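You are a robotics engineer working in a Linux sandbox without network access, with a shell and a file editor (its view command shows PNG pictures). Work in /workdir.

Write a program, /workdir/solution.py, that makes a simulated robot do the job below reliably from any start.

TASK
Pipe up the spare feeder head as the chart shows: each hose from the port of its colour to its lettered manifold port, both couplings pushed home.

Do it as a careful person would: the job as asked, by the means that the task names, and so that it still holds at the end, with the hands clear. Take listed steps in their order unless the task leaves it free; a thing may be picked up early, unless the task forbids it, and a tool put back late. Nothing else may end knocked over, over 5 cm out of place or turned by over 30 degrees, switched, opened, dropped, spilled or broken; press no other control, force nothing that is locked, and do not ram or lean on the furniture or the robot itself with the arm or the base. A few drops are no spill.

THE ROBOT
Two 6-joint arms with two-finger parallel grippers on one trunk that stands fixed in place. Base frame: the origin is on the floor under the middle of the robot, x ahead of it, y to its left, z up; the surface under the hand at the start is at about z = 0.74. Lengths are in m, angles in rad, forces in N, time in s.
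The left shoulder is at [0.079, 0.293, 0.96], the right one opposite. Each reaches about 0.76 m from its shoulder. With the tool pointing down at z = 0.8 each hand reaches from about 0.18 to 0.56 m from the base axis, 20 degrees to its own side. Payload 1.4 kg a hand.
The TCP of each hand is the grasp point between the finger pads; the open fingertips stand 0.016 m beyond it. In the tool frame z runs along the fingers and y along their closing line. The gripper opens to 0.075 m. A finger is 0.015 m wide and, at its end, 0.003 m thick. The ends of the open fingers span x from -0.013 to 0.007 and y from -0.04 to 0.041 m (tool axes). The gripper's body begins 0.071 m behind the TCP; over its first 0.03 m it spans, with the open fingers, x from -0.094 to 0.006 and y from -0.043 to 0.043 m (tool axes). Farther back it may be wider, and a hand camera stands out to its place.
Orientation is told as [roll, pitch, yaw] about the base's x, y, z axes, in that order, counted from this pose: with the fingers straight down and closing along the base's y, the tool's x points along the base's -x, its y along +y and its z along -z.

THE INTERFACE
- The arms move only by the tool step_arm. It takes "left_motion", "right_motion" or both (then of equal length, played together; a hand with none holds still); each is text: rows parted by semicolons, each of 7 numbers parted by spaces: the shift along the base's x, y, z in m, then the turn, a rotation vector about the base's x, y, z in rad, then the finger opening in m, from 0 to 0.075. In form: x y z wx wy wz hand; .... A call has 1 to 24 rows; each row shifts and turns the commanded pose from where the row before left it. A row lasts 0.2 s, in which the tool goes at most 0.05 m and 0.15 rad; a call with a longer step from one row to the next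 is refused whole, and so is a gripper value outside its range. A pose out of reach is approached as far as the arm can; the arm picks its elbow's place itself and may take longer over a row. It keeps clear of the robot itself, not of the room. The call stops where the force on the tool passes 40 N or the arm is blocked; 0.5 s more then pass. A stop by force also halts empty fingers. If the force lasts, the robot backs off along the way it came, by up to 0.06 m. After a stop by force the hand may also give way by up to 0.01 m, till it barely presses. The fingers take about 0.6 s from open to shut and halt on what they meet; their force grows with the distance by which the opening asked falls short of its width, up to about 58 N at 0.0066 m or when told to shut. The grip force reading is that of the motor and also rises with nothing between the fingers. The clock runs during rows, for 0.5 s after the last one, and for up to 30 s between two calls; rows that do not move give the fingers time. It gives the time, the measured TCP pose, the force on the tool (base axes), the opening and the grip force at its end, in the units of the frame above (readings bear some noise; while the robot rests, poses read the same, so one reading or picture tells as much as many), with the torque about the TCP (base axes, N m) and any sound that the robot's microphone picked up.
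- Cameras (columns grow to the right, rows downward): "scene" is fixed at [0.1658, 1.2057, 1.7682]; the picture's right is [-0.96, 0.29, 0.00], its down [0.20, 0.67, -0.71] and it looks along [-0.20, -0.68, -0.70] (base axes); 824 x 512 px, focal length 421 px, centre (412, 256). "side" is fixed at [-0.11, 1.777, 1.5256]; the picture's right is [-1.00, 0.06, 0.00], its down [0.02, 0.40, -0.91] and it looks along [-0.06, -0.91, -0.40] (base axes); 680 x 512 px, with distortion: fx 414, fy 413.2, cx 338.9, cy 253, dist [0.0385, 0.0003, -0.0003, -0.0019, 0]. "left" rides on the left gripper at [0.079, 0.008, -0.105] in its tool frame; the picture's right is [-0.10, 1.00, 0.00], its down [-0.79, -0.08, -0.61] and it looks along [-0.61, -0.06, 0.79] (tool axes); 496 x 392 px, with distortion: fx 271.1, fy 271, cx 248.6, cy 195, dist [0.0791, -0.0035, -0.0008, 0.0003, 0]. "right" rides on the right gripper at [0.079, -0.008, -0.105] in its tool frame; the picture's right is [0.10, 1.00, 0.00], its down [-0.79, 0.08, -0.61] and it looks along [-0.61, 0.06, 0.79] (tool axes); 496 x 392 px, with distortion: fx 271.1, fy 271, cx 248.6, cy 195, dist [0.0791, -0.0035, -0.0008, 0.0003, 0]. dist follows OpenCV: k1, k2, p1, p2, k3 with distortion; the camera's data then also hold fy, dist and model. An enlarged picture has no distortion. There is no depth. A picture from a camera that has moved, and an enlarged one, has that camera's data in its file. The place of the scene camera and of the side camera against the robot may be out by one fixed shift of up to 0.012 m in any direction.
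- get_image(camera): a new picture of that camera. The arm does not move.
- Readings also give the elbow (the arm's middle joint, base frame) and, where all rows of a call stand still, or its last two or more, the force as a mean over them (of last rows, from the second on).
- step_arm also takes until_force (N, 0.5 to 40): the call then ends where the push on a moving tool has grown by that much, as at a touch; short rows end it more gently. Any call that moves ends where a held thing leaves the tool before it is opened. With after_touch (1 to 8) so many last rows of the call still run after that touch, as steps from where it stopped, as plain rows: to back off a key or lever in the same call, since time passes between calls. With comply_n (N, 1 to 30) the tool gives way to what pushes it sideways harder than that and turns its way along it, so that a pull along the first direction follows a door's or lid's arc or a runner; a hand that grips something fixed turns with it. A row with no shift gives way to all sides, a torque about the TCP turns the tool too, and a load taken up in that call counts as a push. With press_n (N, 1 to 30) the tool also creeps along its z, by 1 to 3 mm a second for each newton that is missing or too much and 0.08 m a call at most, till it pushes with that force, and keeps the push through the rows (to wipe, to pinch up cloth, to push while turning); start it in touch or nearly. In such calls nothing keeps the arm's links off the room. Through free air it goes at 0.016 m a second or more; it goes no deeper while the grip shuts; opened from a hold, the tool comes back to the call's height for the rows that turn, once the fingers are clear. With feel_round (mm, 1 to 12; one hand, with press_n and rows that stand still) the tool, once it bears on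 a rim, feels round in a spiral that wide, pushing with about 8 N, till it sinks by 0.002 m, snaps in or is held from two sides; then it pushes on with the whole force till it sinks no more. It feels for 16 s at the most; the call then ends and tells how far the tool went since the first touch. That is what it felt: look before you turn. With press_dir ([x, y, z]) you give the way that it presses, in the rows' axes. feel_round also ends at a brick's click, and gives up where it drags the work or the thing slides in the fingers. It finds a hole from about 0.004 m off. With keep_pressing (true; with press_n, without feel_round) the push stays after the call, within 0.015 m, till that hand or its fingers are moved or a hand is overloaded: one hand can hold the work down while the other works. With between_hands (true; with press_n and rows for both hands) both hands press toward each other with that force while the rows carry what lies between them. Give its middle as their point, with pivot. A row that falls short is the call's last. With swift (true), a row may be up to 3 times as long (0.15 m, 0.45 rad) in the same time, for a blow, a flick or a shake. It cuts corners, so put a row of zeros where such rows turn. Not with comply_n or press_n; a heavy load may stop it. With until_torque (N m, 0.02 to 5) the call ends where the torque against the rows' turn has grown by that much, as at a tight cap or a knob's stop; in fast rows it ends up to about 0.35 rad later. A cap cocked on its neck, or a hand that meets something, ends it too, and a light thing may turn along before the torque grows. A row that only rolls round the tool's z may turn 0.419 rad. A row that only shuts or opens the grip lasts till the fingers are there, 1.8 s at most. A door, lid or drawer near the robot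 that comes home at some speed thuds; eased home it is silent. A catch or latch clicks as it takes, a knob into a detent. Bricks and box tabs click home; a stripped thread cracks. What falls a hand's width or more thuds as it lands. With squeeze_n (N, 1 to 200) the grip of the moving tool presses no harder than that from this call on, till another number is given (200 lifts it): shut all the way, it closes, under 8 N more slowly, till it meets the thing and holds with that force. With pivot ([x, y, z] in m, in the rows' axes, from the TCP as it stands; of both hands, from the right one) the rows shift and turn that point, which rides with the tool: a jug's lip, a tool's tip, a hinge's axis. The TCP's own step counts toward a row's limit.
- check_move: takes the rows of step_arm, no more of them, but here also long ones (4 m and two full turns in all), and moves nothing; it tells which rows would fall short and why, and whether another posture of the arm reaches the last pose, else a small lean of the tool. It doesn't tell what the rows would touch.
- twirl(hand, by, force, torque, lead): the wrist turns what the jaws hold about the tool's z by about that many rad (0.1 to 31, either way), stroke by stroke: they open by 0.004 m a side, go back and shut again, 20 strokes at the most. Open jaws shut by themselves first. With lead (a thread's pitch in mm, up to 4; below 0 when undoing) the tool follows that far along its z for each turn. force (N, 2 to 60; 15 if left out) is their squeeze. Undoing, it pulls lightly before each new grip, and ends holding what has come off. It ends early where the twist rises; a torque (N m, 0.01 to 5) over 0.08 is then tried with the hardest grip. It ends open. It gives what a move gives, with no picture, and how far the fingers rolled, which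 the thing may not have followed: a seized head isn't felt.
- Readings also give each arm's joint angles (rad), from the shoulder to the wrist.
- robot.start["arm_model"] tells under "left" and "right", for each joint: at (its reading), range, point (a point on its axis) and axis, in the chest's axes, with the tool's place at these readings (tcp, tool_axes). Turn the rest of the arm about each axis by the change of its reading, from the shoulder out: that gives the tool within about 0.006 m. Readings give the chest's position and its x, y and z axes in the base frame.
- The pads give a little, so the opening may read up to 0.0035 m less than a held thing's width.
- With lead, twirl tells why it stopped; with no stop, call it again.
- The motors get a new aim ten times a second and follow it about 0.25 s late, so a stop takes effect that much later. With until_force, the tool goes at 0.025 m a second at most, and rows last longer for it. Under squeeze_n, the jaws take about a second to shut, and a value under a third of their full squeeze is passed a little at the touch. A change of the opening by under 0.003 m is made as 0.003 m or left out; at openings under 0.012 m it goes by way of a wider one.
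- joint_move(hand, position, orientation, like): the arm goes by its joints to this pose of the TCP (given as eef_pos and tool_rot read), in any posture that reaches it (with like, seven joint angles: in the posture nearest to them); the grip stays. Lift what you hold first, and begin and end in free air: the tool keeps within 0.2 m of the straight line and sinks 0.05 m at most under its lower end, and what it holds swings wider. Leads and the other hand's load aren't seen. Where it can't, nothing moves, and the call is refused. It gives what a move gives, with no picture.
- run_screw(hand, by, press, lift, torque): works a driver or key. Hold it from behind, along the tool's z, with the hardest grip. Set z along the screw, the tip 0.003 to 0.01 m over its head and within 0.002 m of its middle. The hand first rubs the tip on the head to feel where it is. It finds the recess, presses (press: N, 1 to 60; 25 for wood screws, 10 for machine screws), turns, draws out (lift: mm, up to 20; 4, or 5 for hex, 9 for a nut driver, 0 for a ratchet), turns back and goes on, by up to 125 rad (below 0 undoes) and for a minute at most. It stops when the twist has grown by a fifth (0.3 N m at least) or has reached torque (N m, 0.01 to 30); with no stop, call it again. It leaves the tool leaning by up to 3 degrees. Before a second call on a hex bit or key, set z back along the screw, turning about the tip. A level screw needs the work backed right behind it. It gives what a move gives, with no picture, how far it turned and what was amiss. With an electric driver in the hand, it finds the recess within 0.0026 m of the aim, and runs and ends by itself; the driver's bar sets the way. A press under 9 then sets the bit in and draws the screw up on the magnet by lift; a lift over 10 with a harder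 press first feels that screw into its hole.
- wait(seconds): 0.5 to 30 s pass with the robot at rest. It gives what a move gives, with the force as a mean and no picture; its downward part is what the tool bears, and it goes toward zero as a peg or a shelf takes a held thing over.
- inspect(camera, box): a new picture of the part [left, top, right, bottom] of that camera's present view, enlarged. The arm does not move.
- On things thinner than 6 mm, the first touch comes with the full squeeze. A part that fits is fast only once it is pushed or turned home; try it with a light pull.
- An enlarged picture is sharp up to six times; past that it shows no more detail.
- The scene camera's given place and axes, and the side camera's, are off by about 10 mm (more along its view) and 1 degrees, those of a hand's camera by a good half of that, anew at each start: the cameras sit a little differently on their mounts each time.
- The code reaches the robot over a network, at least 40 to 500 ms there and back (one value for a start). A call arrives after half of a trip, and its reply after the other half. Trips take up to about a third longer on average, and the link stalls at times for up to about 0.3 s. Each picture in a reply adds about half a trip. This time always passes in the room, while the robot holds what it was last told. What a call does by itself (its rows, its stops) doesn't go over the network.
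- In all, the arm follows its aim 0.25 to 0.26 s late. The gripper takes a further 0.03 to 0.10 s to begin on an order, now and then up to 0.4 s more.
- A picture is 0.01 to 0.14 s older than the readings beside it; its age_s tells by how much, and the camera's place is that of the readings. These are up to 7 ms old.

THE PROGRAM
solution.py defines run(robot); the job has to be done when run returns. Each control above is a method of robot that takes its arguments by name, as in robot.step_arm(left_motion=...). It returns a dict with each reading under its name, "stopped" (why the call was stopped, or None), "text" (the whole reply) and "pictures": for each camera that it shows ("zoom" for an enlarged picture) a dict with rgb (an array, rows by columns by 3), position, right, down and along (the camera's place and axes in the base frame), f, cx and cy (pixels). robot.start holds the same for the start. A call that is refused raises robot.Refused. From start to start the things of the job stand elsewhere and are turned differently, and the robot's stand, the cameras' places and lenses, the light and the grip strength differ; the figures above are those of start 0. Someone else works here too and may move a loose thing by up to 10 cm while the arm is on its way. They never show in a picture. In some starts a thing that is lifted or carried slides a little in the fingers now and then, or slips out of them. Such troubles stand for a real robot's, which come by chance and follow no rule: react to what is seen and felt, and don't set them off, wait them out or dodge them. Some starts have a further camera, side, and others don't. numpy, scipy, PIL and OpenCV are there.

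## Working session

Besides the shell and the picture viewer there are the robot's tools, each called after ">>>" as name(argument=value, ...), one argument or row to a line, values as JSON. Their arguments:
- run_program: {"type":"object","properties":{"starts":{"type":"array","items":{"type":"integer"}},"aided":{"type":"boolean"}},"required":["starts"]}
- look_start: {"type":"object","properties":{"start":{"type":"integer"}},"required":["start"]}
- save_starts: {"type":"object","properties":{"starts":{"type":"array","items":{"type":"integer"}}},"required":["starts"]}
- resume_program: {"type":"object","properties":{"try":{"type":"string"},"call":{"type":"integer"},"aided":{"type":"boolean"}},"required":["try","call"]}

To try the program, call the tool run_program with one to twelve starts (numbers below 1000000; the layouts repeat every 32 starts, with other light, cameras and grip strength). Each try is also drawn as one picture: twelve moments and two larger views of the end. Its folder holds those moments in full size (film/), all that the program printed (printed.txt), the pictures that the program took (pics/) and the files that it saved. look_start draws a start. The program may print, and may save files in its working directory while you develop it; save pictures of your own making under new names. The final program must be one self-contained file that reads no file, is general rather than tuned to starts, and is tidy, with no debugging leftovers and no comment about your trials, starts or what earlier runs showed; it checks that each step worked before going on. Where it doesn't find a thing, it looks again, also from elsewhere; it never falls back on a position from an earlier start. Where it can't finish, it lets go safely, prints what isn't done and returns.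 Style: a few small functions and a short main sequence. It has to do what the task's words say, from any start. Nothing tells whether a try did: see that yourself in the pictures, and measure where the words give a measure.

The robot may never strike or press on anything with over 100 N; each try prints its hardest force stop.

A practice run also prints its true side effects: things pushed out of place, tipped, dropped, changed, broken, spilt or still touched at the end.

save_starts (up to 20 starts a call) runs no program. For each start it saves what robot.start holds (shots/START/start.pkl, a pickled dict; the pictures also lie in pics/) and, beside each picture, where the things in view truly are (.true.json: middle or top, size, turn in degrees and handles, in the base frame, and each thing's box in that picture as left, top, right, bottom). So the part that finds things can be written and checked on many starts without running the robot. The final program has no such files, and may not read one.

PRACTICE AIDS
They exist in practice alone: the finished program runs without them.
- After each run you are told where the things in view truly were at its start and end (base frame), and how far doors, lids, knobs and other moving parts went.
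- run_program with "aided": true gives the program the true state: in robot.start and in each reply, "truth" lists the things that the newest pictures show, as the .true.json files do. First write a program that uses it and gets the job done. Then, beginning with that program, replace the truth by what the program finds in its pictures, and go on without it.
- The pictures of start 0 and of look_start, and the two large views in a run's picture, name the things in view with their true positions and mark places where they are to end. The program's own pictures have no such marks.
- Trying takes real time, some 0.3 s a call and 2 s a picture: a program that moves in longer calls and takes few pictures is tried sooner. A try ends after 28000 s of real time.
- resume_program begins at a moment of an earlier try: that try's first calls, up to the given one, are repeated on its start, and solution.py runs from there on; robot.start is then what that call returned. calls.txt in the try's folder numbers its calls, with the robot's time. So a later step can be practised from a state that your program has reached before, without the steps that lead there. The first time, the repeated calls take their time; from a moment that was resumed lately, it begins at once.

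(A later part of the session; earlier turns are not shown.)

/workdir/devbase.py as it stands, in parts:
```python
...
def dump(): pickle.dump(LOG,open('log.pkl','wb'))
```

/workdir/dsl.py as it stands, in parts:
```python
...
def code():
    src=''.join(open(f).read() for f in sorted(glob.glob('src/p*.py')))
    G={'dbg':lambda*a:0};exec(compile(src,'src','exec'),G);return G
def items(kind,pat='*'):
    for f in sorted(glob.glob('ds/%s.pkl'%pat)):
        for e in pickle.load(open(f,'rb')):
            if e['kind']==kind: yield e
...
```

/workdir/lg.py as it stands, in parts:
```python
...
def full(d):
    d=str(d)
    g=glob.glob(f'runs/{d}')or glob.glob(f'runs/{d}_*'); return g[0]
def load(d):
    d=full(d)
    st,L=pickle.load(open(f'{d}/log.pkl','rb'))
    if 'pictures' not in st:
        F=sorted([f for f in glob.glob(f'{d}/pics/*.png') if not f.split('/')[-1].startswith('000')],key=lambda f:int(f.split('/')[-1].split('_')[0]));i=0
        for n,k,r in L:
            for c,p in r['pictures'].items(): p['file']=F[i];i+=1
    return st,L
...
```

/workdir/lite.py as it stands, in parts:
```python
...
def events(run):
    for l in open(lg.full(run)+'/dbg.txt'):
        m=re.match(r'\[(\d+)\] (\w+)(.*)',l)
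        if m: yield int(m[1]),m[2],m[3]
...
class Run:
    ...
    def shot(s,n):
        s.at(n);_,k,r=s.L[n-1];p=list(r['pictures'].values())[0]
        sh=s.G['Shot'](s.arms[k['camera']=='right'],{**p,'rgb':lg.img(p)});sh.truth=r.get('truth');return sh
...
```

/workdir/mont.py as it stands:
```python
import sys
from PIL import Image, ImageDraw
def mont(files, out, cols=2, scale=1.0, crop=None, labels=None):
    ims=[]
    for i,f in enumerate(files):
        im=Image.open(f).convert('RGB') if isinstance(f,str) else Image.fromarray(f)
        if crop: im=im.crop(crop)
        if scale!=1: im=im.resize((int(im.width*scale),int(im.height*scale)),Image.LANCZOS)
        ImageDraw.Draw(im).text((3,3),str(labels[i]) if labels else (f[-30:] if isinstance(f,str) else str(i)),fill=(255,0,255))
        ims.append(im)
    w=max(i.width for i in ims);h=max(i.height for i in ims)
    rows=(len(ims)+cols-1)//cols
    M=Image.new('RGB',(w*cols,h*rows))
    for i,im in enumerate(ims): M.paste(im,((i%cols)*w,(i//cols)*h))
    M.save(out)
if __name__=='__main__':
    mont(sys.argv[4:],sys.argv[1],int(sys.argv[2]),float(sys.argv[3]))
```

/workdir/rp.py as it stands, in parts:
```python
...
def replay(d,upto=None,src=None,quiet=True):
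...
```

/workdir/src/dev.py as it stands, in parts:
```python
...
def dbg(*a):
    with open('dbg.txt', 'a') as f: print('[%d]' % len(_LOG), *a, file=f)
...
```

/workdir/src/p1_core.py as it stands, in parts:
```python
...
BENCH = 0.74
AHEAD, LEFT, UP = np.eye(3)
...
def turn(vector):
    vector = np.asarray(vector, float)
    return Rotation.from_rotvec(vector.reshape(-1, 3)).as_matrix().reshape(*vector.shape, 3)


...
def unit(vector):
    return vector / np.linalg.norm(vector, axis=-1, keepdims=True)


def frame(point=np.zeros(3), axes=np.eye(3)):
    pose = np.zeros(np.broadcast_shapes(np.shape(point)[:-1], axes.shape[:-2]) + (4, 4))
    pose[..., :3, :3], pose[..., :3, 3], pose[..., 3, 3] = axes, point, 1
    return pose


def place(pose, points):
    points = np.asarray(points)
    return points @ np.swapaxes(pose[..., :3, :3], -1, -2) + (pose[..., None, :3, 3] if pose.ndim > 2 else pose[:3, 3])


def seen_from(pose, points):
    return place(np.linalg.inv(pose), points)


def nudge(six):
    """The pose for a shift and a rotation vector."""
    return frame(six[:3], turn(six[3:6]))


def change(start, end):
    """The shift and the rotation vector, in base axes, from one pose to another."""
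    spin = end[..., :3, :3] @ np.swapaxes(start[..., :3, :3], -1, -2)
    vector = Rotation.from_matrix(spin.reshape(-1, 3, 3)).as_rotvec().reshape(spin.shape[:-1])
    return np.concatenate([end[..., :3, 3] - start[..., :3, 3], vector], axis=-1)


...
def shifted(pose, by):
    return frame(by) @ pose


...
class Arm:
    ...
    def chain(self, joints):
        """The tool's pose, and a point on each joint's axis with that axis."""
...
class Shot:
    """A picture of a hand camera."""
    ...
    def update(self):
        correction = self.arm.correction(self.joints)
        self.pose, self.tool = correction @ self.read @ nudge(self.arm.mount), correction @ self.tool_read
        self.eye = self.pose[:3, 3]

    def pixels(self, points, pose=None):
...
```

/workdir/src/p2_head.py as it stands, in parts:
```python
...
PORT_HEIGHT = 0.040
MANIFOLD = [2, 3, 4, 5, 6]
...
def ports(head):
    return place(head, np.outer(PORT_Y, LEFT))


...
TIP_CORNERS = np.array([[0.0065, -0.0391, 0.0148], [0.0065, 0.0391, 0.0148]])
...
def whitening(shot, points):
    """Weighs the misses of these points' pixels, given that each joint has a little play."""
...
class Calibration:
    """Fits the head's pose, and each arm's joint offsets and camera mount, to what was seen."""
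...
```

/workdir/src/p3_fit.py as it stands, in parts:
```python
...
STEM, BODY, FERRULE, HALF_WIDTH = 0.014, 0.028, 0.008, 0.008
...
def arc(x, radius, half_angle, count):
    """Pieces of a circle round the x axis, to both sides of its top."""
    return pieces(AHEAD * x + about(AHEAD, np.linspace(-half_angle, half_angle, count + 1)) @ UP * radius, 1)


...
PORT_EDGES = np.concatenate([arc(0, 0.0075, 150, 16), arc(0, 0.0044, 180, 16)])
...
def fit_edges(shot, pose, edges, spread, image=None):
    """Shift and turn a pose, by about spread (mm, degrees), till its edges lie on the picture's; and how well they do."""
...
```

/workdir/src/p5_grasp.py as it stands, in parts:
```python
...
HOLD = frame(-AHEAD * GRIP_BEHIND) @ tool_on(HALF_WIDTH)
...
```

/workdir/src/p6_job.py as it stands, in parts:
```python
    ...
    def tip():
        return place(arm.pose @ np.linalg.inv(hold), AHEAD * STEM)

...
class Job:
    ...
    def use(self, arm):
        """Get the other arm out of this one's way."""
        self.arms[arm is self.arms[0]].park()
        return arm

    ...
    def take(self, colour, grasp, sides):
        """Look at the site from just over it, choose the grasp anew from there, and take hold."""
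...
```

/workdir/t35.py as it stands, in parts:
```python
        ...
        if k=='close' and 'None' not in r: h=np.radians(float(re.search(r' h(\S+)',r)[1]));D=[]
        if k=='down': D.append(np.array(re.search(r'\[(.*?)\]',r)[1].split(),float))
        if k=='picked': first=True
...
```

```bash
cd /workdir && for s in 7 26 1 14; do echo == $s; grep -A3 -h " regrip " runs/028_start$s/dbg.txt | grep -v eased | cut -c1-150 | grep -v '^--' | awk '{printf "%s | ", $0; if ($2=="secured") print ""}' | sed 's/regrip//; s/push 24 tip//' | cut -c1-260 | tail -12; done; grep -h -o "heard[^,]*" -r runs/028_start1/calls.txt | sort | uniq -c | head; head -5 runs/028_start1/calls.txt
```

```text
== 7
[469]  (0.466 0.358 0.780 h0 t90) None | [471]  [10.   1.3  0.3] depth 6.0 [ 1.3 -0.1 -2.8] stopped in row 14 (left hand): the arm was blocked; the commanded pose is now the measur | [474] secured 0 True (0.467 0.358 0.780 h0 t90) | 
[476]  (0.467 0.313 0.780 h1 t90) None | [478]  [9.7 1.3 1.5] depth 5.7 [-0.6 -1.2 -2.2] stopped in row 14 (left hand): the arm was blocked; the commanded pose is now the measured  | [481] secured 1 True (0.467 0.313 0.780 h0 t90) | 
[483]  (0.466 0.262 0.780 h-180 t90) None | [485]  [10.2  3.1  1. ] depth 6.1 [-0.8 -0.9  0.2] stopped in row 14 (left hand): the arm was blocked; the commanded pose is now the measur | [488] secured 2 True (0.467 0.262 0.780 h137 t91) | 
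[490]  (0.466 0.218 0.780 h-1 t91) None | [492]  [12.   2.6  0.7] depth 7.9 [-0.8 -0.8 -1.2] stopped in row 14 (left hand): the arm was blocked; the commanded pose is now the measur | [495] secured 3 True (0.467 0.218 0.780 h0 t90) | 
[497]  (0.467 0.173 0.780 h0 t90) None | [499]  [14.5  2.7  2.8] depth 10.4 [-17.3   1.3   5.6] None False  | [502] secured 4 True (0.467 0.173 0.780 h0 t90) | 
[504]  (0.467 0.128 0.780 h0 t90) None | [506]  [14.5  2.   2.9] depth 10.5 [-13.5   0.7   3. ] None False  | [509] secured 5 True (0.467 0.128 0.780 h0 t90) | 
[511]  (0.467 0.083 0.780 h0 t89) None | [513]  [15.4  3.   0.7] depth 11.3 [-14.9  -1.    1. ] None False  | [516] secured 6 True (0.467 0.083 0.781 h0 t88) | 
[518]  (0.467 0.033 0.780 h1 t91) None | [520]  [14.5  2.7  1.2] depth 10.4 [-15.5   1.1   0.2] None False  | [523] secured 7 True (0.467 0.033 0.780 h3 t91) | 
[525]  (0.467 -0.012 0.780 h0 t90) None | [527]  [15.2  2.9  2.7] depth 11.1 [-13.7  -0.9   2.1] None False  | [530] secured 8 True (0.467 -0.012 0.780 h0 t90) | 
[532]  (0.467 -0.057 0.780 h-1 t90) None | [534]  [15.9  3.   2. ] depth 11.9 [-11.6  -1.8   2.9] None False  | [537] secured 9 True (0.467 -0.057 0.780 h0 t90) | 
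== 26
[511]  (0.516 0.457 0.780 h1 t90) None | [513]  [14.8  0.1  0.4] depth 10.8 [-13.9  -0.5   0.2] None False  | [516] secured 0 True (0.517 0.457 0.780 h1 t90) | 
[518]  (0.517 0.412 0.780 h1 t91) None | [520]  [14.1  0.1  2.1] depth 10.1 [-13.4   0.3   3.6] None False  | [523] secured 1 True (0.517 0.412 0.780 h1 t90) | 
[525]  (0.517 0.362 0.780 h2 t91) None | [527]  [ 9.8 -0.1  1.9] depth 5.8 [-0.3 -0.4 -2.1] stopped in row 13 (left hand): the arm was blocked; the commanded pose is now the measur | [530] secured 2 True (0.517 0.362 0.780 h1 t90) | 
[532]  (0.516 0.317 0.780 h0 t91) None | [534]  [11.8 -0.5  1.5] depth 7.8 [ 0.7  0.5 -2.5] stopped in row 14 (left hand): the arm was blocked; the commanded pose is now the measur | [537] secured 3 True (0.517 0.317 0.780 h1 t90) | 
[539]  (0.516 0.272 0.780 h1 t90) None | [541]  [11.8  1.2  0.4] depth 7.8 [ 1.1 -0.3 -1.7] stopped in row 14 (left hand): the arm was blocked; the commanded pose is now the measur | [544] secured 4 True (0.517 0.272 0.780 h1 t89) | 
[546]   None | [548]  [9.  1.6 1.2] depth 5.0 [-1.3 -0.9  0.9] stopped in row 14 (left hand): the arm was blocked; the commanded pose is now the measured  | [551] secured 5 True (0.517 0.227 0.780 h0 t91) | 
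[553]  (0.517 0.182 0.780 h0 t90) None | [555]  [9.6 1.2 1.3] depth 5.5 [ 1.  -0.9 -2.4] stopped in row 13 (left hand): the arm was blocked; the commanded pose is now the measured  | [558] secured 6 True (0.517 0.182 0.780 h0 t90) | 
[560]   None | [562]  [16.4  0.3  4.8] depth 12.4 [-13.8  -0.4   3.5] None False  | [565] secured 7 True (0.517 0.132 0.780 h0 t90) | 
[567]  (0.517 0.087 0.780 h0 t90) None | [569]  [14.4  0.4  3.6] depth 10.4 [-13.1   0.2   3.5] None False  | [572] secured 8 True (0.517 0.087 0.780 h0 t89) | 
[574]   None | [576]  [15.5  1.1  1.8] depth 11.4 [-14.9   0.6   2.3] None False  | [579] secured 9 True  | 
== 1
[569]  (0.467 0.083 0.780 h0 t90) None | [571]  [14.9  1.7  1.9] depth 10.9 [-15.9  -0.2   2.4] None False  | [574] secured 6 True (0.467 0.083 0.780 h0 t90) | 
[576]   None | [579] secured 7 False  | 
[581]  (0.467 -0.012 0.780 h0 t90) None | [583]  [14.7  1.8  0.8] depth 10.6 [-10.9  -1.9  -1.9] None False  | [586] secured 8 True (0.467 -0.012 0.780 h0 t90) | 
[588]  (0.467 -0.057 0.780 h-1 t90) None | [590]  [17.1  2.5  2.3] depth 13.1 [-12.7  -1.2   1.3] None False  | [593] secured 9 True (0.467 -0.057 0.780 h0 t90) | 
[654]  (0.466 0.358 0.780 h0 t90) None | [656]  [11.  -0.2  0.9] depth 6.9 [ 1.   0.8 -2.2] stopped in row 14 (left hand): the arm was blocked; the commanded pose is now the measur | [659] secured 0 True (0.466 0.358 0.780 h0 t89) | 
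[661]  (0.467 0.312 0.780 h1 t90) None | [663]  [11.  -0.4  1. ] depth 7.0 [ 0.6 -0.5 -2.4] stopped in row 14 (left hand): the arm was blocked; the commanded pose is now the measur | [666] secured 1 True (0.466 0.312 0.780 h1 t89) | 
[668]  (0.467 0.262 0.780 h0 t91) None | [670]  [12.1  1.7  2.1] depth 8.1 [ 0.  -1.1 -1.7] stopped in row 14 (left hand): the arm was blocked; the commanded pose is now the measur | [673] secured 2 True (0.467 0.263 0.780 h0 t90) | 
[675]  (0.467 0.218 0.780 h0 t91) None | [677]  [ 9.7  1.6 -0.3] depth 5.6 [ 0.7 -0.7 -2.1] stopped in row 13 (left hand): the arm was blocked; the commanded pose is now the measur | [680] secured 3 True (0.467 0.218 0.780 h0 t90) | 
[682]  (0.467 0.172 0.780 h1 t90) None | [684]  [14.7  1.3  1.4] depth 10.7 [-13.5  -1.4   2.3] None False  | [687] secured 4 True (0.467 0.173 0.780 h1 t90) | 
[689]  (0.467 0.128 0.780 h0 t90) None | [691]  [15.2  1.5  1.3] depth 11.2 [-15.4   0.6   5.8] None False  | [694] secured 5 True (0.467 0.128 0.780 h0 t90) | 
[696]   None | [699] secured 6 False  | 
[700] Traceback (most recent call last): |   File "solution.py", line 1384, in run | 
== 14
[481]  (0.467 0.357 0.780 h1 t91) None | [483]  [ 9.9 -0.3  0.7] depth 5.8 [-0.9  0.5 -0.9] stopped in row 14 (left hand): the arm was blocked; the commanded pose is now the measur | [486] secured 0 True (0.467 0.357 0.780 h0 t91) | 
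[488]  (0.467 0.312 0.780 h1 t90) None | [490]  [10.2  0.6  0.4] depth 6.2 [ 0.   0.1 -1.9] stopped in row 14 (left hand): the arm was blocked; the commanded pose is now the measur | [493] secured 1 True (0.467 0.312 0.780 h0 t90) | 
[495]   None | [498] secured 2 False  | 
[500]  (0.467 0.218 0.780 h0 t91) None | [502]  [11.   1.5  1.4] depth 7.0 [ 0.3 -0.8 -0.4] stopped in row 13 (left hand): the arm was blocked; the commanded pose is now the measur | [505] secured 3 True (0.467 0.217 0.780 h0 t89) | 
[507]  (0.467 0.172 0.780 h1 t90) None | [509]  [13.8  1.9  2.2] depth 9.8 [-13.9  -0.8   2.6] None False  | [512] secured 4 True (0.467 0.172 0.780 h0 t90) | 
[514]  (0.467 0.128 0.780 h0 t90) None | [516]  [14.8  1.9  1.1] depth 10.7 [-12.2   0.2   0.4] None False  | [519] secured 5 True (0.467 0.127 0.780 h0 t90) | 
[521]  (0.467 0.083 0.780 h0 t90) None | [523]  [15.   2.1  3. ] depth 10.9 [-13.9  -2.    2.8] None False  | [526] secured 6 True (0.467 0.083 0.780 h0 t90) | 
[528]  (0.467 0.033 0.780 h0 t91) None | [530]  [16.6  1.9  2.6] depth 12.5 [-13.6  -0.2   6.5] None False  | [533] secured 7 True (0.467 0.033 0.780 h0 t90) | 
[535]  (0.467 -0.013 0.780 h0 t90) None | [537]  [15.5  2.   2.4] depth 11.4 [-11.1  -0.4   2.3] None False  | [540] secured 8 True (0.467 -0.012 0.780 h0 t90) | 
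[542]  (0.464 -0.057 0.780 h-2 t91) None | [544]  [17.7  2.   2.9] depth 13.7 [-12.4  -0.9   5.3] None False  | [547] secured 9 True (0.467 -0.057 0.780 h0 t90) | 
[609]  (0.467 0.032 0.780 h0 t91) None | [611] unplugged 0.016 pop None | [611] landings {-1: (0.22, 0.75), 1: (0.28, 1.0)} | [611] spot [-0.14 -0.41 -0.03] -59.0 0.2 | 
1 3.0 s step_arm
2 6.8 s step_arm
3 6.8 s inspect
4 8.2 s step_arm
5 8.2 s inspect
```

```bash
cd /workdir && cat lite.py t26.py lg.py; cat build.sh
```

```text
"""calibration of a run (cached), and its shots made with the present source"""
import pickle,os,re,types,numpy as np,cv2,lg,dsl,rp
from mont import mont
def events(run):
    for l in open(lg.full(run)+'/dbg.txt'):
        m=re.match(r'\[(\d+)\] (\w+)(.*)',l)
        if m: yield int(m[1]),m[2],m[3]
def calib(run):
    f='ds/cal_%s.pkl'%run
    if not os.path.exists(f):
        n=next(n for n,k,r in events(run) if k=='chart')
        G,S,keep,L=rp.replay(run,n)
        j=keep['Job'];pickle.dump((j.head,[(a.offsets,a.mount,a.play_angle,a.tint) for a in j.arms],j.pairs),open(f,'wb'))
    return pickle.load(open(f,'rb'))
class Run:
    def __init__(s,run,G=None):
        s.G=G=G or dsl.code();s.name=run;s.head,cal,s.pairs=calib(run);s.st,s.L=lg.load(run);s.ev=list(events(run))
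        rb=types.SimpleNamespace(start=s.st);s.arms=[G['Arm'](rb,h) for h in('left','right')]
        for a,c in zip(s.arms,cal): a.offsets,a.mount,a.play_angle,a.tint=c
        s.ports=s.head@G['frame'](np.outer(G['PORT_Y'],G['LEFT']))
    def at(s,n):
        r=next(e[2] for e in s.L[n-1::-1] if 'left_eef_pos' in e[2])
        for a in s.arms: a.take(r)
    def shot(s,n):
        s.at(n);_,k,r=s.L[n-1];p=list(r['pictures'].values())[0]
        sh=s.G['Shot'](s.arms[k['camera']=='right'],{**p,'rgb':lg.img(p)});sh.truth=r.get('truth');return sh
if __name__=='__main__':
    import sys
    for r in sys.argv[1:]: calib(r)
import re,glob,sys,numpy as np
for d in sorted(glob.glob('runs/%s_start*'%sys.argv[1])):
    out=[];col=''
    face=0.517 if d.endswith('26') else 0.467
    for l in open(d+'/dbg.txt'):
        m=re.match(r'\[(\d+)\] (\w+)(.*)',l)
        if not m: continue
        n,k,r=m.groups()
        if k=='find': col=r.split()[0][0]
        if k=='at':
            a=re.findall(r'\[([^\]]*)\]',r); tip=np.array(a[1].split(),float); t=re.search(r'\((\S+) (\S+) (\S+)',r)
            if t: out.append('%s%.2f:%+.0f'%(col,float(t[2]),tip[0]-(float(t[1])-face+0.014)*1000))
    o=[x for i,x in enumerate(out) if i==0 or x[:5]!=out[i-1][:5]]
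    print(d.split('start')[1],*o)
import pickle,glob,json,types,numpy as np,cv2
from mont import mont
np.set_printoptions(precision=4,suppress=True,linewidth=200)
def full(d):
    d=str(d)
    g=glob.glob(f'runs/{d}')or glob.glob(f'runs/{d}_*'); return g[0]
def load(d):
    d=full(d)
    st,L=pickle.load(open(f'{d}/log.pkl','rb'))
    if 'pictures' not in st:
        F=sorted([f for f in glob.glob(f'{d}/pics/*.png') if not f.split('/')[-1].startswith('000')],key=lambda f:int(f.split('/')[-1].split('_')[0]));i=0
        for n,k,r in L:
            for c,p in r['pictures'].items(): p['file']=F[i];i+=1
    return st,L
def img(p): return cv2.imread(p['file'])[...,::-1].copy() if 'file' in p else cv2.imdecode(np.frombuffer(p['png'],np.uint8),1)
def pics(d,lo=0,hi=10**6):
    return [(i+1,p) for i,(n,k,r) in enumerate(load(d)[1]) for p in r['pictures'].values() if lo<=i+1<=hi]
def show(d,lo=0,hi=10**6,cols=4,scale=1,only=None,out='v/a.png'):
    P=[p for p in pics(d,lo,hi) if only is None or p[0] in only];mont([img(f) for i,f in P],out,cols,scale,labels=[i for i,f in P])
def shots(d,G,cal=None):
    "yield (call number, Shot, reply) ; G = namespace with Arm, Shot"
    st,L=load(d);rb=types.SimpleNamespace(start=st);A={h:G['Arm'](rb,h) for h in ('left','right')}
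    if cal:
        for a,(o,m) in zip(A.values(),cal): a.offsets,a.mount=o,m
    for i,(n,k,r) in enumerate(L):
        if 'left_eef_pos' in r:
            for a in A.values(): a.take(r)
        for p in r['pictures'].values():
            if k.get('camera') in A:
                s=G['Shot'](A[k['camera']],{**p,'rgb':img(p)});s.width=A[k['camera']].width
                yield i+1,s,r
if __name__=='__main__':
    import sys
    a=sys.argv
    show(a[1],int(a[2]),int(a[3]),int(a[4]) if len(a)>4 else 4,float(a[5]) if len(a)>5 else 0.8)
cat src/p*.py ${1:-exp.py} src/dev.py > solution.py; python -c "import ast;ast.parse(open('solution.py').read())"
```

```bash
cd /workdir && cat > t36.py <<'EOF'
"""ring size -> distance, against the true tip error"""
import sys,re,glob,numpy as np,cv2
from lite import *
G=dsl.code();globals().update({k:v for k,v in G.items() if not k.startswith('__') and k not in('Run','run')})
G['dbg']=lambda *a:None
ims=[]
for st in sys.argv[1:]:
    R=Run('028_start'+st,G);face=0.517 if st=='26' else 0.467;last=None;out=[]
    for n,k,r in R.ev:
        if k=='sight': ns=n;hx=float(re.search(r'\[(.*)\]',r)[1].split()[0])
        if k=='at':
            a=re.findall(r'\[([^\]]*)\]',r); tip=np.array(a[1].split(),float); t=re.search(r'\((\S+) (\S+) (\S+)',r)
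            if not t: continue
            e=tip[0]-(float(t[1])-face+0.014)*1000
            sh=R.shot(ns);i=np.abs(R.ports[:,1,3]-sh.tool[1,3]).argmin()
            if i==last: continue
            last=i;port=R.ports[i]
            outer=0.011 if i in MANIFOLD else 0.015
            E=np.concatenate([PORT_EDGES,arc(0,outer,130,20)])
            res=[]
            for ed in (PORT_EDGES,E):
                seen,fit=fit_edges(sh,port,ed,[0,2,2,0,0,0])
                ray=unit(seen[:3,3]-sh.eye);ds=np.arange(-0.014,0.0141,0.002)
                f=[fit_edges(sh,shifted(seen,ray*d),ed,[0,.3,.3,0,0,0])[1] for d in ds]
                f=np.array(f);w=np.exp((f-f.max())/0.01);res.append((ds*w).sum()/w.sum()*1000*ray[0])
            out.append('%d:e%+.0f %+.0f %+.0f x%.0f|'%(i,e,*res,hx))
            if len(ims)<12 and i in(1,2):
                im=np.uint8(sh.rgb).copy()
                for p in sh.pixels(place(seen,E.mean(axis=1))): cv2.circle(im,(int(p[0]),int(p[1])),1,(255,0,255),-1)
                ims.append(im)
    print(st,*out,flush=True)
mont(ims[:6],'v/a.png',3,1)
EOF
time python t36.py 0 15 8 1 3
```

```text
0 7:e-1 +0 +1 x-0| 2:e-3 -3 -2 x1| 5:e-2 -2 -0 x2| 1:e-4 -1 -1 x5| 3:e-4 -3 -1 x5| 0:e-7 -1 -0 x6| 4:e-2 -2 +0 x2| 9:e-2 +2 +3 x3| 6:e-1 -1 +1 x-2|
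15 2:e-6 -6 -4 x6| 7:e-1 +2 +1 x1| 5:e-4 -3 -1 x6| 1:e-7 -4 -5 x4| 5:e-3 -3 -2 x0| 1:e-6 -5 -5 x4|
8 7:e-1 -1 +2 x-1| 2:e-4 -4 -1 x-1| 5:e-3 -2 -0 x6| 1:e-2 -3 -2 x5| 0:e-6 -4 -3 x7| 4:e-3 -3 -4 x4| 9:e+0 -0 +2 x6| 6:e-2 +0 +1 x0|
1 7:e-2 -2 -0 x-0| 2:e-0 -2 +1 x2| 5:e-2 -2 +0 x4| 1:e+0 +3 +3 x2| 3:e-1 -1 +1 x5| 0:e+1 +0 +1 x-2| 4:e-0 -1 +0 x7| 9:e-2 -2 -0 x0| 6:e-1 -3 -3 x3| 8:e-2 -3 -1 x2| 7:e-1 -2 +0 x-0|
3 2:e-4 -2 +0 x-0| 7:e-6 -1 +2 x-2| 1:e-39 -3 -2 x1| 5:e+1 -3 -2 x-1| 3:e-4 -4 -3 x7| 0:e-6 -5 -3 x2|
real	1m14.607s
user	2m25.604s
sys	0m0.296s
```

```bash
cd /workdir && cat > t37.py <<'EOF'
import re,glob,numpy as np,sys
import matplotlib; matplotlib.use('Agg'); import matplotlib.pyplot as P
fig,ax=P.subplots(3,4,figsize=(16,10))
for a,d in zip(ax.ravel(),sorted(glob.glob('runs/%s_start*'%sys.argv[1]))):
    first=False
    for l in open(d+'/dbg.txt'):
        m=re.match(r'\[(\d+)\] (\w+)(.*)',l)
        if not m: continue
        n,k,r=m.groups()
        if k=='close' and 'None' not in r: xy=np.array(re.search(r'\[(.*?)\]',r)[1].split(),float);arm=r.split()[0];first=True;s=float(re.search(r' s(\S+)',r)[1])
        if k=='down' and first:
            first=False;dz=float(re.search(r'\[(.*?)\]',r)[1].split()[2])
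            a.text(-xy[1],xy[0],'%.0f'%dz,color={'L':'k' if s<0.03 else 'b','R':'r'}[arm],fontsize=12)
    a.set_xlim(-.6,.3);a.set_ylim(.25,.7);a.set_title(d[5:])
P.tight_layout();P.savefig('v/a.png',dpi=80)
EOF
python t37.py 028 2>&1 | tail -3
```

```text
    import matplotlib; matplotlib.use('Agg'); import matplotlib.pyplot as P
    ^^^^^^^^^^^^^^^^^
ModuleNotFoundError: No module named 'matplotlib'
```

```bash
cd /workdir && cat > t37.py <<'EOF'
import re,glob,numpy as np,sys,cv2
from mont import mont
I=[]
for d in sorted(glob.glob('runs/%s_start*'%sys.argv[1])):
    first=False;im=np.full((260,450,3),255,np.uint8)
    for l in open(d+'/dbg.txt'):
        m=re.match(r'\[(\d+)\] (\w+)(.*)',l)
        if not m: continue
        n,k,r=m.groups()
        if k=='close' and 'None' not in r: xy=np.array(re.search(r'\[(.*?)\]',r)[1].split(),float);arm=r.split()[0];first=True;s=float(re.search(r' s(\S+)',r)[1])
        if k=='down' and first:
            first=False;dz=float(re.search(r'\[(.*?)\]',r)[1].split()[2])
            cv2.putText(im,'%.0f'%dz,(int((.58-xy[1])*500),int((.72-xy[0])*500)),0,.45,{'L':(0,0,0) if s<0.03 else (0,0,255),'R':(255,0,0)}[arm],1,16)
    cv2.line(im,(int((.58-.36)*500),120),(int((.58+.06)*500),120),(200,200,200),2);cv2.putText(im,d[5:],(300,20),0,.5,(0,100,0),1,16);cv2.rectangle(im,(0,0),(449,259),(0,0,0))
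    I.append(im)
mont(I,'v/a.png',3,1)
EOF
python t37.py 028 2>&1 | tail -3
```

```text
(no output)
```

View /workdir/v/a.png

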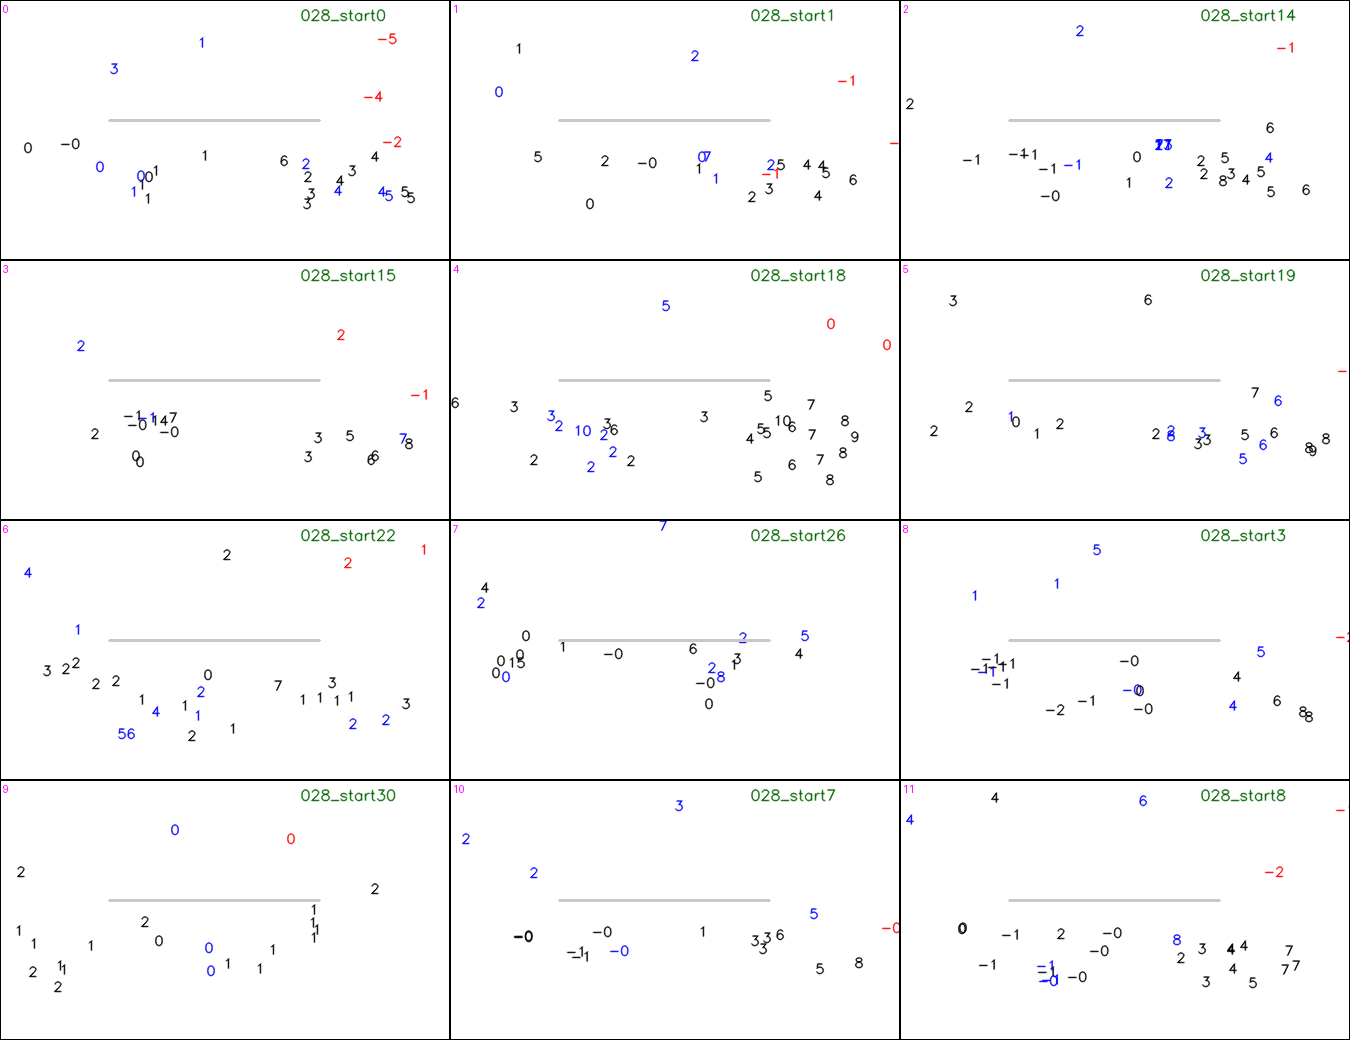

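```bash
cd /workdir && cat rp.py dsl.py | head -70; sed -n 1,22p runs/028_start18/dbg.txt | cut -c1-160
```

```text
"""offline replay: runs solution code against a log; keeps all Shots by call number"""
import pickle,numpy as np,cv2,glob,os,sys
from lg import full
from mont import mont
np.set_printoptions(precision=4,suppress=True,linewidth=200)
class End(BaseException): pass
def replay(d,upto=None,src=None,quiet=True):
    d=full(d);st,L=pickle.load(open(d+'/log.pkl','rb'))
    code=open(src or d+'/solution.py').read()
    code=code[:code.index('# ================= DEV ONLY')]
    G={};log=[];last={}
    def un(y):
        x=dict(y);x['pictures']={c:{**p,'rgb':cv2.imdecode(np.frombuffer(p['png'],np.uint8),1)} for c,p in y.get('pictures',{}).items()};return x
    class R:
        start=un(st)
        class Refused(Exception): pass
        def __getattr__(s,n):
            def call(**k):
                if len(log)>=(upto or len(L)): raise End()
                e=L[len(log)]
                if e[0]!=n: print('diverged',len(log)+1,e[0],n); raise End()
                log.append(e);x=un(e[2]);last.update(x);return x
            return call
    import pickle as _pk
    G.update(desc=lambda *a:"",tru=lambda *a:"",tip_truth=lambda *a:"",dbg=(lambda *a:None) if quiet else (lambda *a:print('[%d]'%len(log),*a)),_LAST=last,_LOG=log,_pk=_pk)
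    exec(compile(code,d+'/solution.py','exec'),G)
    S={};keep={}
    for cname in ('Calibration','Job'):
        if cname in G:
            def wrap(cname=cname,old=G[cname].__init__):
                def init(s,*a,**k): keep[cname]=s;old(s,*a,**k)
                return init
            G[cname].__init__=wrap()
    old=G['Shot'].__init__
    def init(s,*a,**k): old(s,*a,**k);S[len(log)]=s if not os.environ.get("LEAN") else None;s.truth=log[-1][2].get('truth');s.width=s.arm.width
    G['Shot'].__init__=init
    try: G['run'](R())
    except End: pass
    except Exception as e: print('replay exception',repr(e))
    G['Shot'].__init__=old
    return G,S,keep,L
import pickle,glob,types,numpy as np,cv2,os,subprocess
from mont import mont
np.set_printoptions(precision=3,suppress=True,linewidth=200)
def code():
    src=''.join(open(f).read() for f in sorted(glob.glob('src/p*.py')))
    G={'dbg':lambda*a:0};exec(compile(src,'src','exec'),G);return G
def items(kind,pat='*'):
    for f in sorted(glob.glob('ds/%s.pkl'%pat)):
        for e in pickle.load(open(f,'rb')):
            if e['kind']==kind: yield e
def shot(G,e):
    s=G['Shot'].__new__(G['Shot']);s.rgb=cv2.imdecode(np.frombuffer(e['png'],np.uint8),1).astype(np.float32)
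    for k in ('focal','centre','dist','pose','tool','width'): setattr(s,k,e[k])
    s.eye=s.pose[:3,3];s.arm=types.SimpleNamespace(tint=e['tint'],side=e['side']);return s
def draw(s,pose,edges,G,im=None,col=(255,0,255),k=2):
    if im is None: im=cv2.resize(np.uint8(s.rgb),None,fx=k,fy=k)
    for a,b in s.pixels(G['place'](pose,edges))*k+(k-1)/2: cv2.line(im,tuple(np.int32(a*16)),tuple(np.int32(b*16)),col,1,cv2.LINE_AA,4)
    return im
[7] sighting left [0, 1, 2, 3, 4, 5, 6, 7, 8, 9] 0.5
[9] sighting left [0, 1, 2, 3, 4, 5, 6] 0.7
[11] sighting left [2, 3, 4, 5, 6, 7, 8, 9] 0.8
[13] sighting left [1, 2, 3, 4, 5, 6, 7, 8] 2.3
[15] sighting left [4, 5, 6, 7, 8, 9] 2.7
[19] sighting left [1, 2, 3, 4, 5, 6, 7, 8, 9] 2.5
[26] sighting right [3, 4, 5, 6, 7, 8, 9] 0.7
[28] sighting right [1, 2, 3, 4, 5, 6, 7, 8, 9] 3.8
[30] sighting right [5, 6, 7, 8] 1.2
[32] sighting right [1, 2, 3, 4, 5, 6, 7, 8] 1.8
[34] sighting right [5, 6, 7, 8, 9] 1.1
[51] chart {'red': array([143.5, 351. ]), 'yellow': array([193.0909, 258.    ]), 'green': array([333.5897, 262.    ]), 'blue': array([240.5, 259. ])} False
[51] landings {-1: (0.01, 0.75), 1: (0.01, 0.75)}
[53] find red [-1, 1] left [0.455 0.385 0.746] L c1.26 s0.090 [0.401 0.386] h-108 z[0. 0.] side+1  (0.602 0.421 9 h8 t93) (0.610 0.363 9 h10 t91)
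[55] close L c1.31 s0.090 [0.399 0.387] h-118 z[0.2 0.1] side+1 
[58] down [0.8 1.2 2.9 0.3 0.3 0.1] [ 1.1 -0.8  1.1] True
[59] picked 0.0046 (0.596 0.436 9 h9 t93) (0.607 0.359 10 h10 t92)
[59] spot [-0.14 -0.35 -0.03] -75.0 0.18
[64] set down True 0.0046 None (0.455 -0.028 10 h-18 t92) (0.543 -0.171 12 h-19 t102)
[66] landings {-1: (0.01, 0.75), 1: (0.01, 0.75)}
[68] cand red [ 0.4589 -0.037 ] 22.0 1.1 0.73 [60, 1]
[68] find red [-1, 1] left [ 0.3188 -0.1385  0.7479] L c0.46 s0.025 [ 0.432 -0.048] h22 z[ 0.5 -0.2] side-1 PLUG (0.455 -0.041 10 h24 t93) (0.495 -0.163 12 h1 t
```

```bash
cd /workdir && cat > t38.py <<'EOF'
"""collect calibration data + touches + tip truths of each start, without pictures"""
import pickle,sys,re,glob,numpy as np,rp,lite
run=sys.argv[1]
for d in sorted(glob.glob('runs/%s_start*'%run))[int(sys.argv[2])::2]:
    name=d[5:];ev=list(lite.events(name));n0=next(n for n,k,r in ev if k=='chart')
    G,S,keep,L=rp.replay(name,n0);C=keep['Calibration'];arms=C.arms
    def sd(s): return dict(side=s.arm.side,joints=s.joints,tool_read=s.tool_read,read=s.read,focal=s.focal,centre=s.centre,dist=s.dist)
    out=dict(start={k:v for k,v in arms[0].robot.start.items() if k!='pictures'},head=C.head,sight=[(sd(s),i,p) for s,i,p,w in C.sightings],tips=[(sd(s),p) for s,p in C.tips],touch=[],tip=[])
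    face=0.517 if name.endswith('26') else 0.467
    def state(n,a):
        a.take(next(e[2] for e in L[n-1::-1] if 'left_eef_pos' in e[2]));return a.side,a.joints,a.read,a.pose
    for n,k,r in ev:
        if k=='close' and 'None' not in r: a=arms[r.split()[0]=='R'];first=None
        if k=='down' and first is None: first=(state(n,a),float(re.search(r'\[(.*?)\]',r)[1].split()[2]),'True' in r)
        if k=='picked' and first[2]: out['touch'].append(first[:2])
        if k=='at':
            t=re.search(r'\((\S+) (\S+) (\S+)',r)
            if t:
                tip=np.array(re.findall(r'\[([^\]]*)\]',r)[1].split(),float)
                out['tip'].append((state(n,arms[0]),tip[0]-(float(t[1])-face+0.014)*1000))
    pickle.dump(out,open('ds/sag_%s.pk'%name,'wb'));print(name,len(out['touch']),len(out['tip']),flush=True)
EOF
(python t38.py 028 0 & python t38.py 028 1; wait) 2>&1 | tail -14
```

```text
028_start0 26 17
028_start1 23 11
028_start14 24 12
028_start15 19 30
028_start18 29 9
028_start19 24 13
028_start22 26 11
028_start26 19 10
028_start30 23 12
028_start3 21 17
028_start8 28 15
028_start7 18 10
```

```bash
cd /workdir && cat > t39.py <<'EOF'
import pickle,sys,glob,types,numpy as np,dsl,os
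G=dsl.code();globals().update({k:v for k,v in G.items() if not k.startswith('__') and k!='run'})
def loads(arm,read,points,axes):
    """gravity torque on each joint"""
    hand=place(read,[-0.035,0,-0.13])
    M=[(1.0,(points[1]+points[2])/2,2),(1.0,(points[2]+points[3])/2,3),(0.6,points[4],4),(0.9,hand,6)]
    return np.array([sum(m*9.8*np.cross(c-points[i],-UP)@axes[i] for m,c,n in M if i<n) for i in range(6)])
class A(Arm):
    sag=np.zeros(6);play4=0
    def correction(self,joints):
        read,points,axes=self.chain(joints)
        t=loads(self,read,points,axes)
        slack=np.eye(6)[4]*self.play_angle*np.tanh(t[4]/8.82/0.004)+self.sag*(t-self.t0)
        return self.chain(joints+self.offsets+slack)[0]@np.linalg.inv(read)
def mk(d,arms):
    s=Shot.__new__(Shot);s.__dict__.update(d);s.arm=arms[d['side']=='right'];s.update();return s
def fit(D,mean,sd,shared=False,touch=(),t0=True):
    rb=types.SimpleNamespace(start=D['start']);arms=[A(rb,h) for h in('left','right')]
    for a in arms: a.t0=loads(a,*a.chain(np.array([0,0.9,1.5,0.3,1.57,0])))*t0
    S=[(mk(s,arms),i,p) for s,i,p in D['sight']];T=[(mk(s,arms),p) for s,p in D['tips']]
    W=[whitening(s,ports(D['head'])[i]) for s,i,p in S];st={}
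    mean,sd=np.array(mean,float),np.array(sd,float)+1e-9;k=13+(1 if shared else 6)
    def mis(v):
        head=st['head']=frame(v[:3],turn(UP*v[3]));E=v[4:].reshape(2,k)
        for a,e in zip(arms,E): a.offsets,a.mount,a.play_angle,a.sag=e[:6],e[6:12],e[12],mean+sd*e[13:]*100
        m=[(E[:,:13]/Calibration.SPREAD).ravel(),E[:,13:].ravel()*100,[(v[2]-BENCH-PORT_HEIGHT)/0.0004]]
        for (s,i,p),w in zip(S,W): s.update();m.append(w@(s.pixels(ports(head)[i])-p).ravel())
        for s,p in T: m.append((s.pixels(place(s.tool_read,TIP_CORNERS),s.read@nudge(s.arm.mount))-p).ravel()/s.focal[0]/0.001)
        for (side,j,read,pose),dz in touch: m.append([((arms[side=='right'].correction(j)@read)[2,3]-pose[2,3]+dz/1000)/0.001])
        return np.concatenate(m)
    r=least_squares(mis,np.r_[D['head'][:3,3],change(frame(),D['head'])[5],np.zeros(2*k)],x_scale=0.01,max_nfev=12);mis(r.x)
    return arms,st['head'],r.cost
def judge(D,arms,head):
    dz=np.array([((arms[side=='right'].correction(j)@read)[2,3]-pose[2,3])*1000+z for (side,j,read,pose),z in D['touch'] if side=='left'])
    e=[]
    for (side,j,read,pose),x in D['tip']:
        if abs(x)>12: continue
        tip=np.linalg.inv(HOLD)@[STEM,0,0,1]
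        e.append(x+1000*(seen_from(head,(arms[0].correction(j)@read@tip)[:3])[0]-seen_from(D['head'],(pose@tip)[:3])[0]))
    return dz,np.array(e)
DS=[pickle.load(open(f,'rb')) for f in sorted(glob.glob('ds/sag_028*.pk'))]
def trial(name,*a,**k):
    Z=[];E=[];C=[];P=[]
    for D in DS:
        kk=dict(k)
        if kk.pop('all',0): kk['touch']=[t for t in D['touch'] if t[1]<9.5]
        arms,head,c=fit(D,*a,**kk);z,e=judge(D,arms,head);Z.append(z);E.append(e);C.append(c);P.append(arms[0].sag*1000)
    z=np.concatenate(Z);e=np.concatenate(E)
    print(name,'cost %.1f'%np.mean(C),'dz pct',np.percentile(z,[5,25,50,75,95]).round(1),'e',np.percentile(e,[5,25,50,75,95]).round(1),'sag',np.mean(P,0).round(1),np.std(P,0).round(1),flush=True)
    return Z,E,P
if __name__=='__main__':
    z=np.zeros(6)
    if sys.argv[1]=='0':
        trial('none',z,z,shared=True)
        trial('free',z,[0,.004,.004,.01,0,0])
        trial('free+touch',z,[0,.004,.004,.01,0,0],all=1)
    else:
        for m in (.001,.002,.003): trial('fixed %g'%m,np.array([0,1,1,0,0,0])*m,z,shared=True)
EOF
export OMP_NUM_THREADS=1 OPENBLAS_NUM_THREADS=1; time (python t39.py 0 & python t39.py 1; wait)
```

```text
none cost 112.8 dz pct [-0.7  0.7  2.   4.7  7.6] e [-7.6 -5.4 -2.5 -1.4 -0.1] sag [0. 0. 0. 0. 0. 0.] [0. 0. 0. 0. 0. 0.]
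fixed 0.001 cost 112.9 dz pct [-0.6  0.6  2.2  3.2  6.4] e [-6.9 -4.5 -2.4 -1.1  0.2] sag [0. 1. 1. 0. 0. 0.] [0. 0. 0. 0. 0. 0.]
fixed 0.002 cost 115.1 dz pct [-2.8  0.6  1.9  3.1  5.8] e [-6.3 -4.  -2.2 -0.7  0.8] sag [-0.  2.  2. -0. -0. -0.] [0. 0. 0. 0. 0. 0.]
free cost 111.1 dz pct [-0.5  0.5  1.9  3.6  7. ] e [-6.  -4.9 -2.5 -1.4  0.1] sag [-0.   0.7  0.1  3.6 -0.   0. ] [0.  0.9 1.1 2.8 0.  0. ]
fixed 0.003 cost 119.2 dz pct [-5.3  0.2  1.9  3.2  6.1] e [-5.7 -3.6 -1.8 -0.4  1.5] sag [-0.  3.  3. -0. -0. -0.] [0. 0. 0. 0. 0. 0.]
free+touch cost 138.2 dz pct [-2.1 -0.7 -0.1  0.7  2.7] e [-8.3 -5.5 -3.5 -2.1 -0.8] sag [-0.   1.4 -1.7  7.3  0.  -0. ] [0.  0.6 1.9 4.4 0.  0. ]
real	1m22.068s
user	2m7.750s
sys	0m0.196s
```

```bash
cd /workdir && cat > t40.py <<'EOF'
from t39 import *
class B(Arm):
    p=None
    def correction(self,joints):
        read,points,axes=self.chain(joints);p=self.p
        t=loads(self,read,points,axes)
        slack=np.eye(6)[4]*self.play_angle*np.tanh(t[4]/8.82/0.004)+p['sag']*(t-self.t0)+p['gain']*(joints-self.j0)+p['play']*np.tanh(t/0.04)
        true,pts,ax=self.chain(joints+self.offsets+slack)
        shift=p['len'][0]*unit(pts[2]-pts[1])+p['len'][1]*unit(pts[3]-pts[2])+p['len'][2]*unit(pts[4]-pts[3])+p['len'][3]*true[:3,2]+p['len'][4]*UP
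        true=nudge(np.r_[0,0,0,p['tilt'][:2],0])@true
        return shifted(true,shift)@np.linalg.inv(read)
SD=dict(sag=[0,.003,.003,.01,.01,.01],gain=[.02]*6,play=[0,0,0,.005,0,.005],len=[.004]*5+[0],tilt=[.005,.005,0,0,0,0],foc=[.01,0,0,0,0,0])
def fit2(D,use,more=True):
    rb=types.SimpleNamespace(start=D['start']);a=B(rb,'left');a.j0=np.array([0,0.9,1.5,0.3,1.57,0]);a.t0=loads(a,*a.chain(a.j0))
    a.p={k:np.zeros(6) for k in SD};arms=[a,a]
    S=[(mk(s,arms),i,p) for s,i,p in D['sight'] if s['side']=='left'];T=[(mk(s,arms),p) for s,p in D['tips'] if s['side']=='left']
    W=[whitening(s,ports(D['head'])[i]) for s,i,p in S];st={}
    F={id(s):s.focal.copy() for s in [x[0] for x in S+T]}
    def mis(v):
        head=st['head']=frame(v[:3],turn(UP*v[3]));e=v[6:19];a.offsets,a.mount,a.play_angle=e[:6],e[6:12],e[12]
        for i,k in enumerate(use): a.p[k]=v[19+6*i:25+6*i]*100*SD[k]
        for s in [x[0] for x in S+T]: s.focal=F[id(s)]*(1+a.p['foc'][0])
        m=[e/Calibration.SPREAD,v[19:]*100,[(v[2]-BENCH-PORT_HEIGHT)/0.0004],v[4:6]/0.002]
        for (s,i,p),w in zip(S,W): s.update();m.append(w@(s.pixels(ports(head)[i])-p).ravel())
        for s,p in T: m.append((s.pixels(place(s.tool_read,TIP_CORNERS),s.read@nudge(s.arm.mount))-p).ravel()/s.focal[0]/0.001)
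        st['n']=sum(map(len,m))-len(v);st['c']=0.5*sum((np.array(x)**2).sum() for x in m)
        if more:
            z,x=judge(D,arms,head);ok=np.array([t[1]<9.5 for t in D['touch'] if t[0][0]=='left'])
            m+=[np.arcsinh((z[ok]-v[4]*1000)/1.0),np.arcsinh((x-v[5]*1000)/1.5)*min(1,(10/len(x))**.5)]
        return np.concatenate(m)
    r=least_squares(mis,np.r_[D['head'][:3,3],change(frame(),D['head'])[5],np.zeros(15+6*len(use))],x_scale=0.01,max_nfev=8);mis(r.x)
    return r.cost,st['c'],st['n'],r.x[4:6]*1000,np.concatenate([a.p[k] for k in use]+[[]])*1000
for use in ([[],['sag'],['gain'],['foc']],[['len'],['play'],['tilt']])[int(sys.argv[1])]:
    R=[fit2(D,use) for D in DS[::2]]
    print(use,'cost',np.round([r[0] for r in R]),'cal',np.round([r[1] for r in R]),'n',[r[2] for r in R],'bias',np.mean([r[3] for r in R],0).round(1),'\n  ',np.mean([r[4] for r in R],0).round(1),np.std([r[4] for r in R],0).round(1),flush=True)
EOF
export OMP_NUM_THREADS=1 OPENBLAS_NUM_THREADS=1; time (python t40.py 0 & python t40.py 1; wait)
```

```text
[] cost [ 68.  59. 133. 102.  61.  76.] cal [ 53.  33. 116.  94.  37.  60.] n [95, 83, 97, 87, 89, 89] bias [ 0.4 -2.4] 
   [] []
['len'] cost [ 61.  47. 120. 102.  46.  67.] cal [ 50.  32. 109.  94.  32.  57.] n [95, 83, 97, 87, 89, 89] bias [ 2.2 -1.9] 
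   [ 0.6 -1.  -1.2 -0.8  2.5  0. ] [1.3 1.  1.6 2.2 0.9 0. ]
['play'] cost [ 68.  59. 133. 102.  61.  76.] cal [ 53.  33. 116.  94.  37.  60.] n [95, 83, 97, 87, 89, 89] bias [ 0.4 -2.4] 
   [0.  0.  0.  0.3 0.  1.4] [0.  0.  0.  0.5 0.  0.9]
['sag'] cost [ 59.  47. 124. 102.  48.  67.] cal [ 49.  33. 115.  94.  34.  57.] n [95, 83, 97, 87, 89, 89] bias [ 1.7 -1.3] 
   [0.  1.3 1.8 4.  0.6 0.6] [0.  0.7 1.  3.5 0.7 0.4]
['tilt'] cost [ 56.  44. 122. 102.  45.  65.] cal [ 49.  33. 113.  94.  36.  60.] n [95, 83, 97, 87, 89, 89] bias [ 1.1 -2.2] 
   [ 3.3 -7.2  0.   0.   0.   0. ] [2.5 2.6 0.  0.  0.  0. ]
['gain'] cost [ 60.  49. 123. 102.  49.  69.] cal [ 49.  32. 113.  94.  34.  57.] n [95, 83, 97, 87, 89, 89] bias [ 0.8 -2.1] 
   [ 0.2  5.7 -5.6 -5.3  0.1 -1.3] [3.4 6.2 2.  3.2 3.7 1.1]
['foc'] cost [ 68.  59. 133. 102.  61.  76.] cal [ 53.  33. 116.  94.  37.  60.] n [95, 83, 97, 87, 89, 89] bias [ 0.4 -2.4] 
   [1. 0. 0. 0. 0. 0.] [0.7 0.  0.  0.  0.  0. ]
real	2m6.150s
user	3m35.000s
sys	0m0.240s
```

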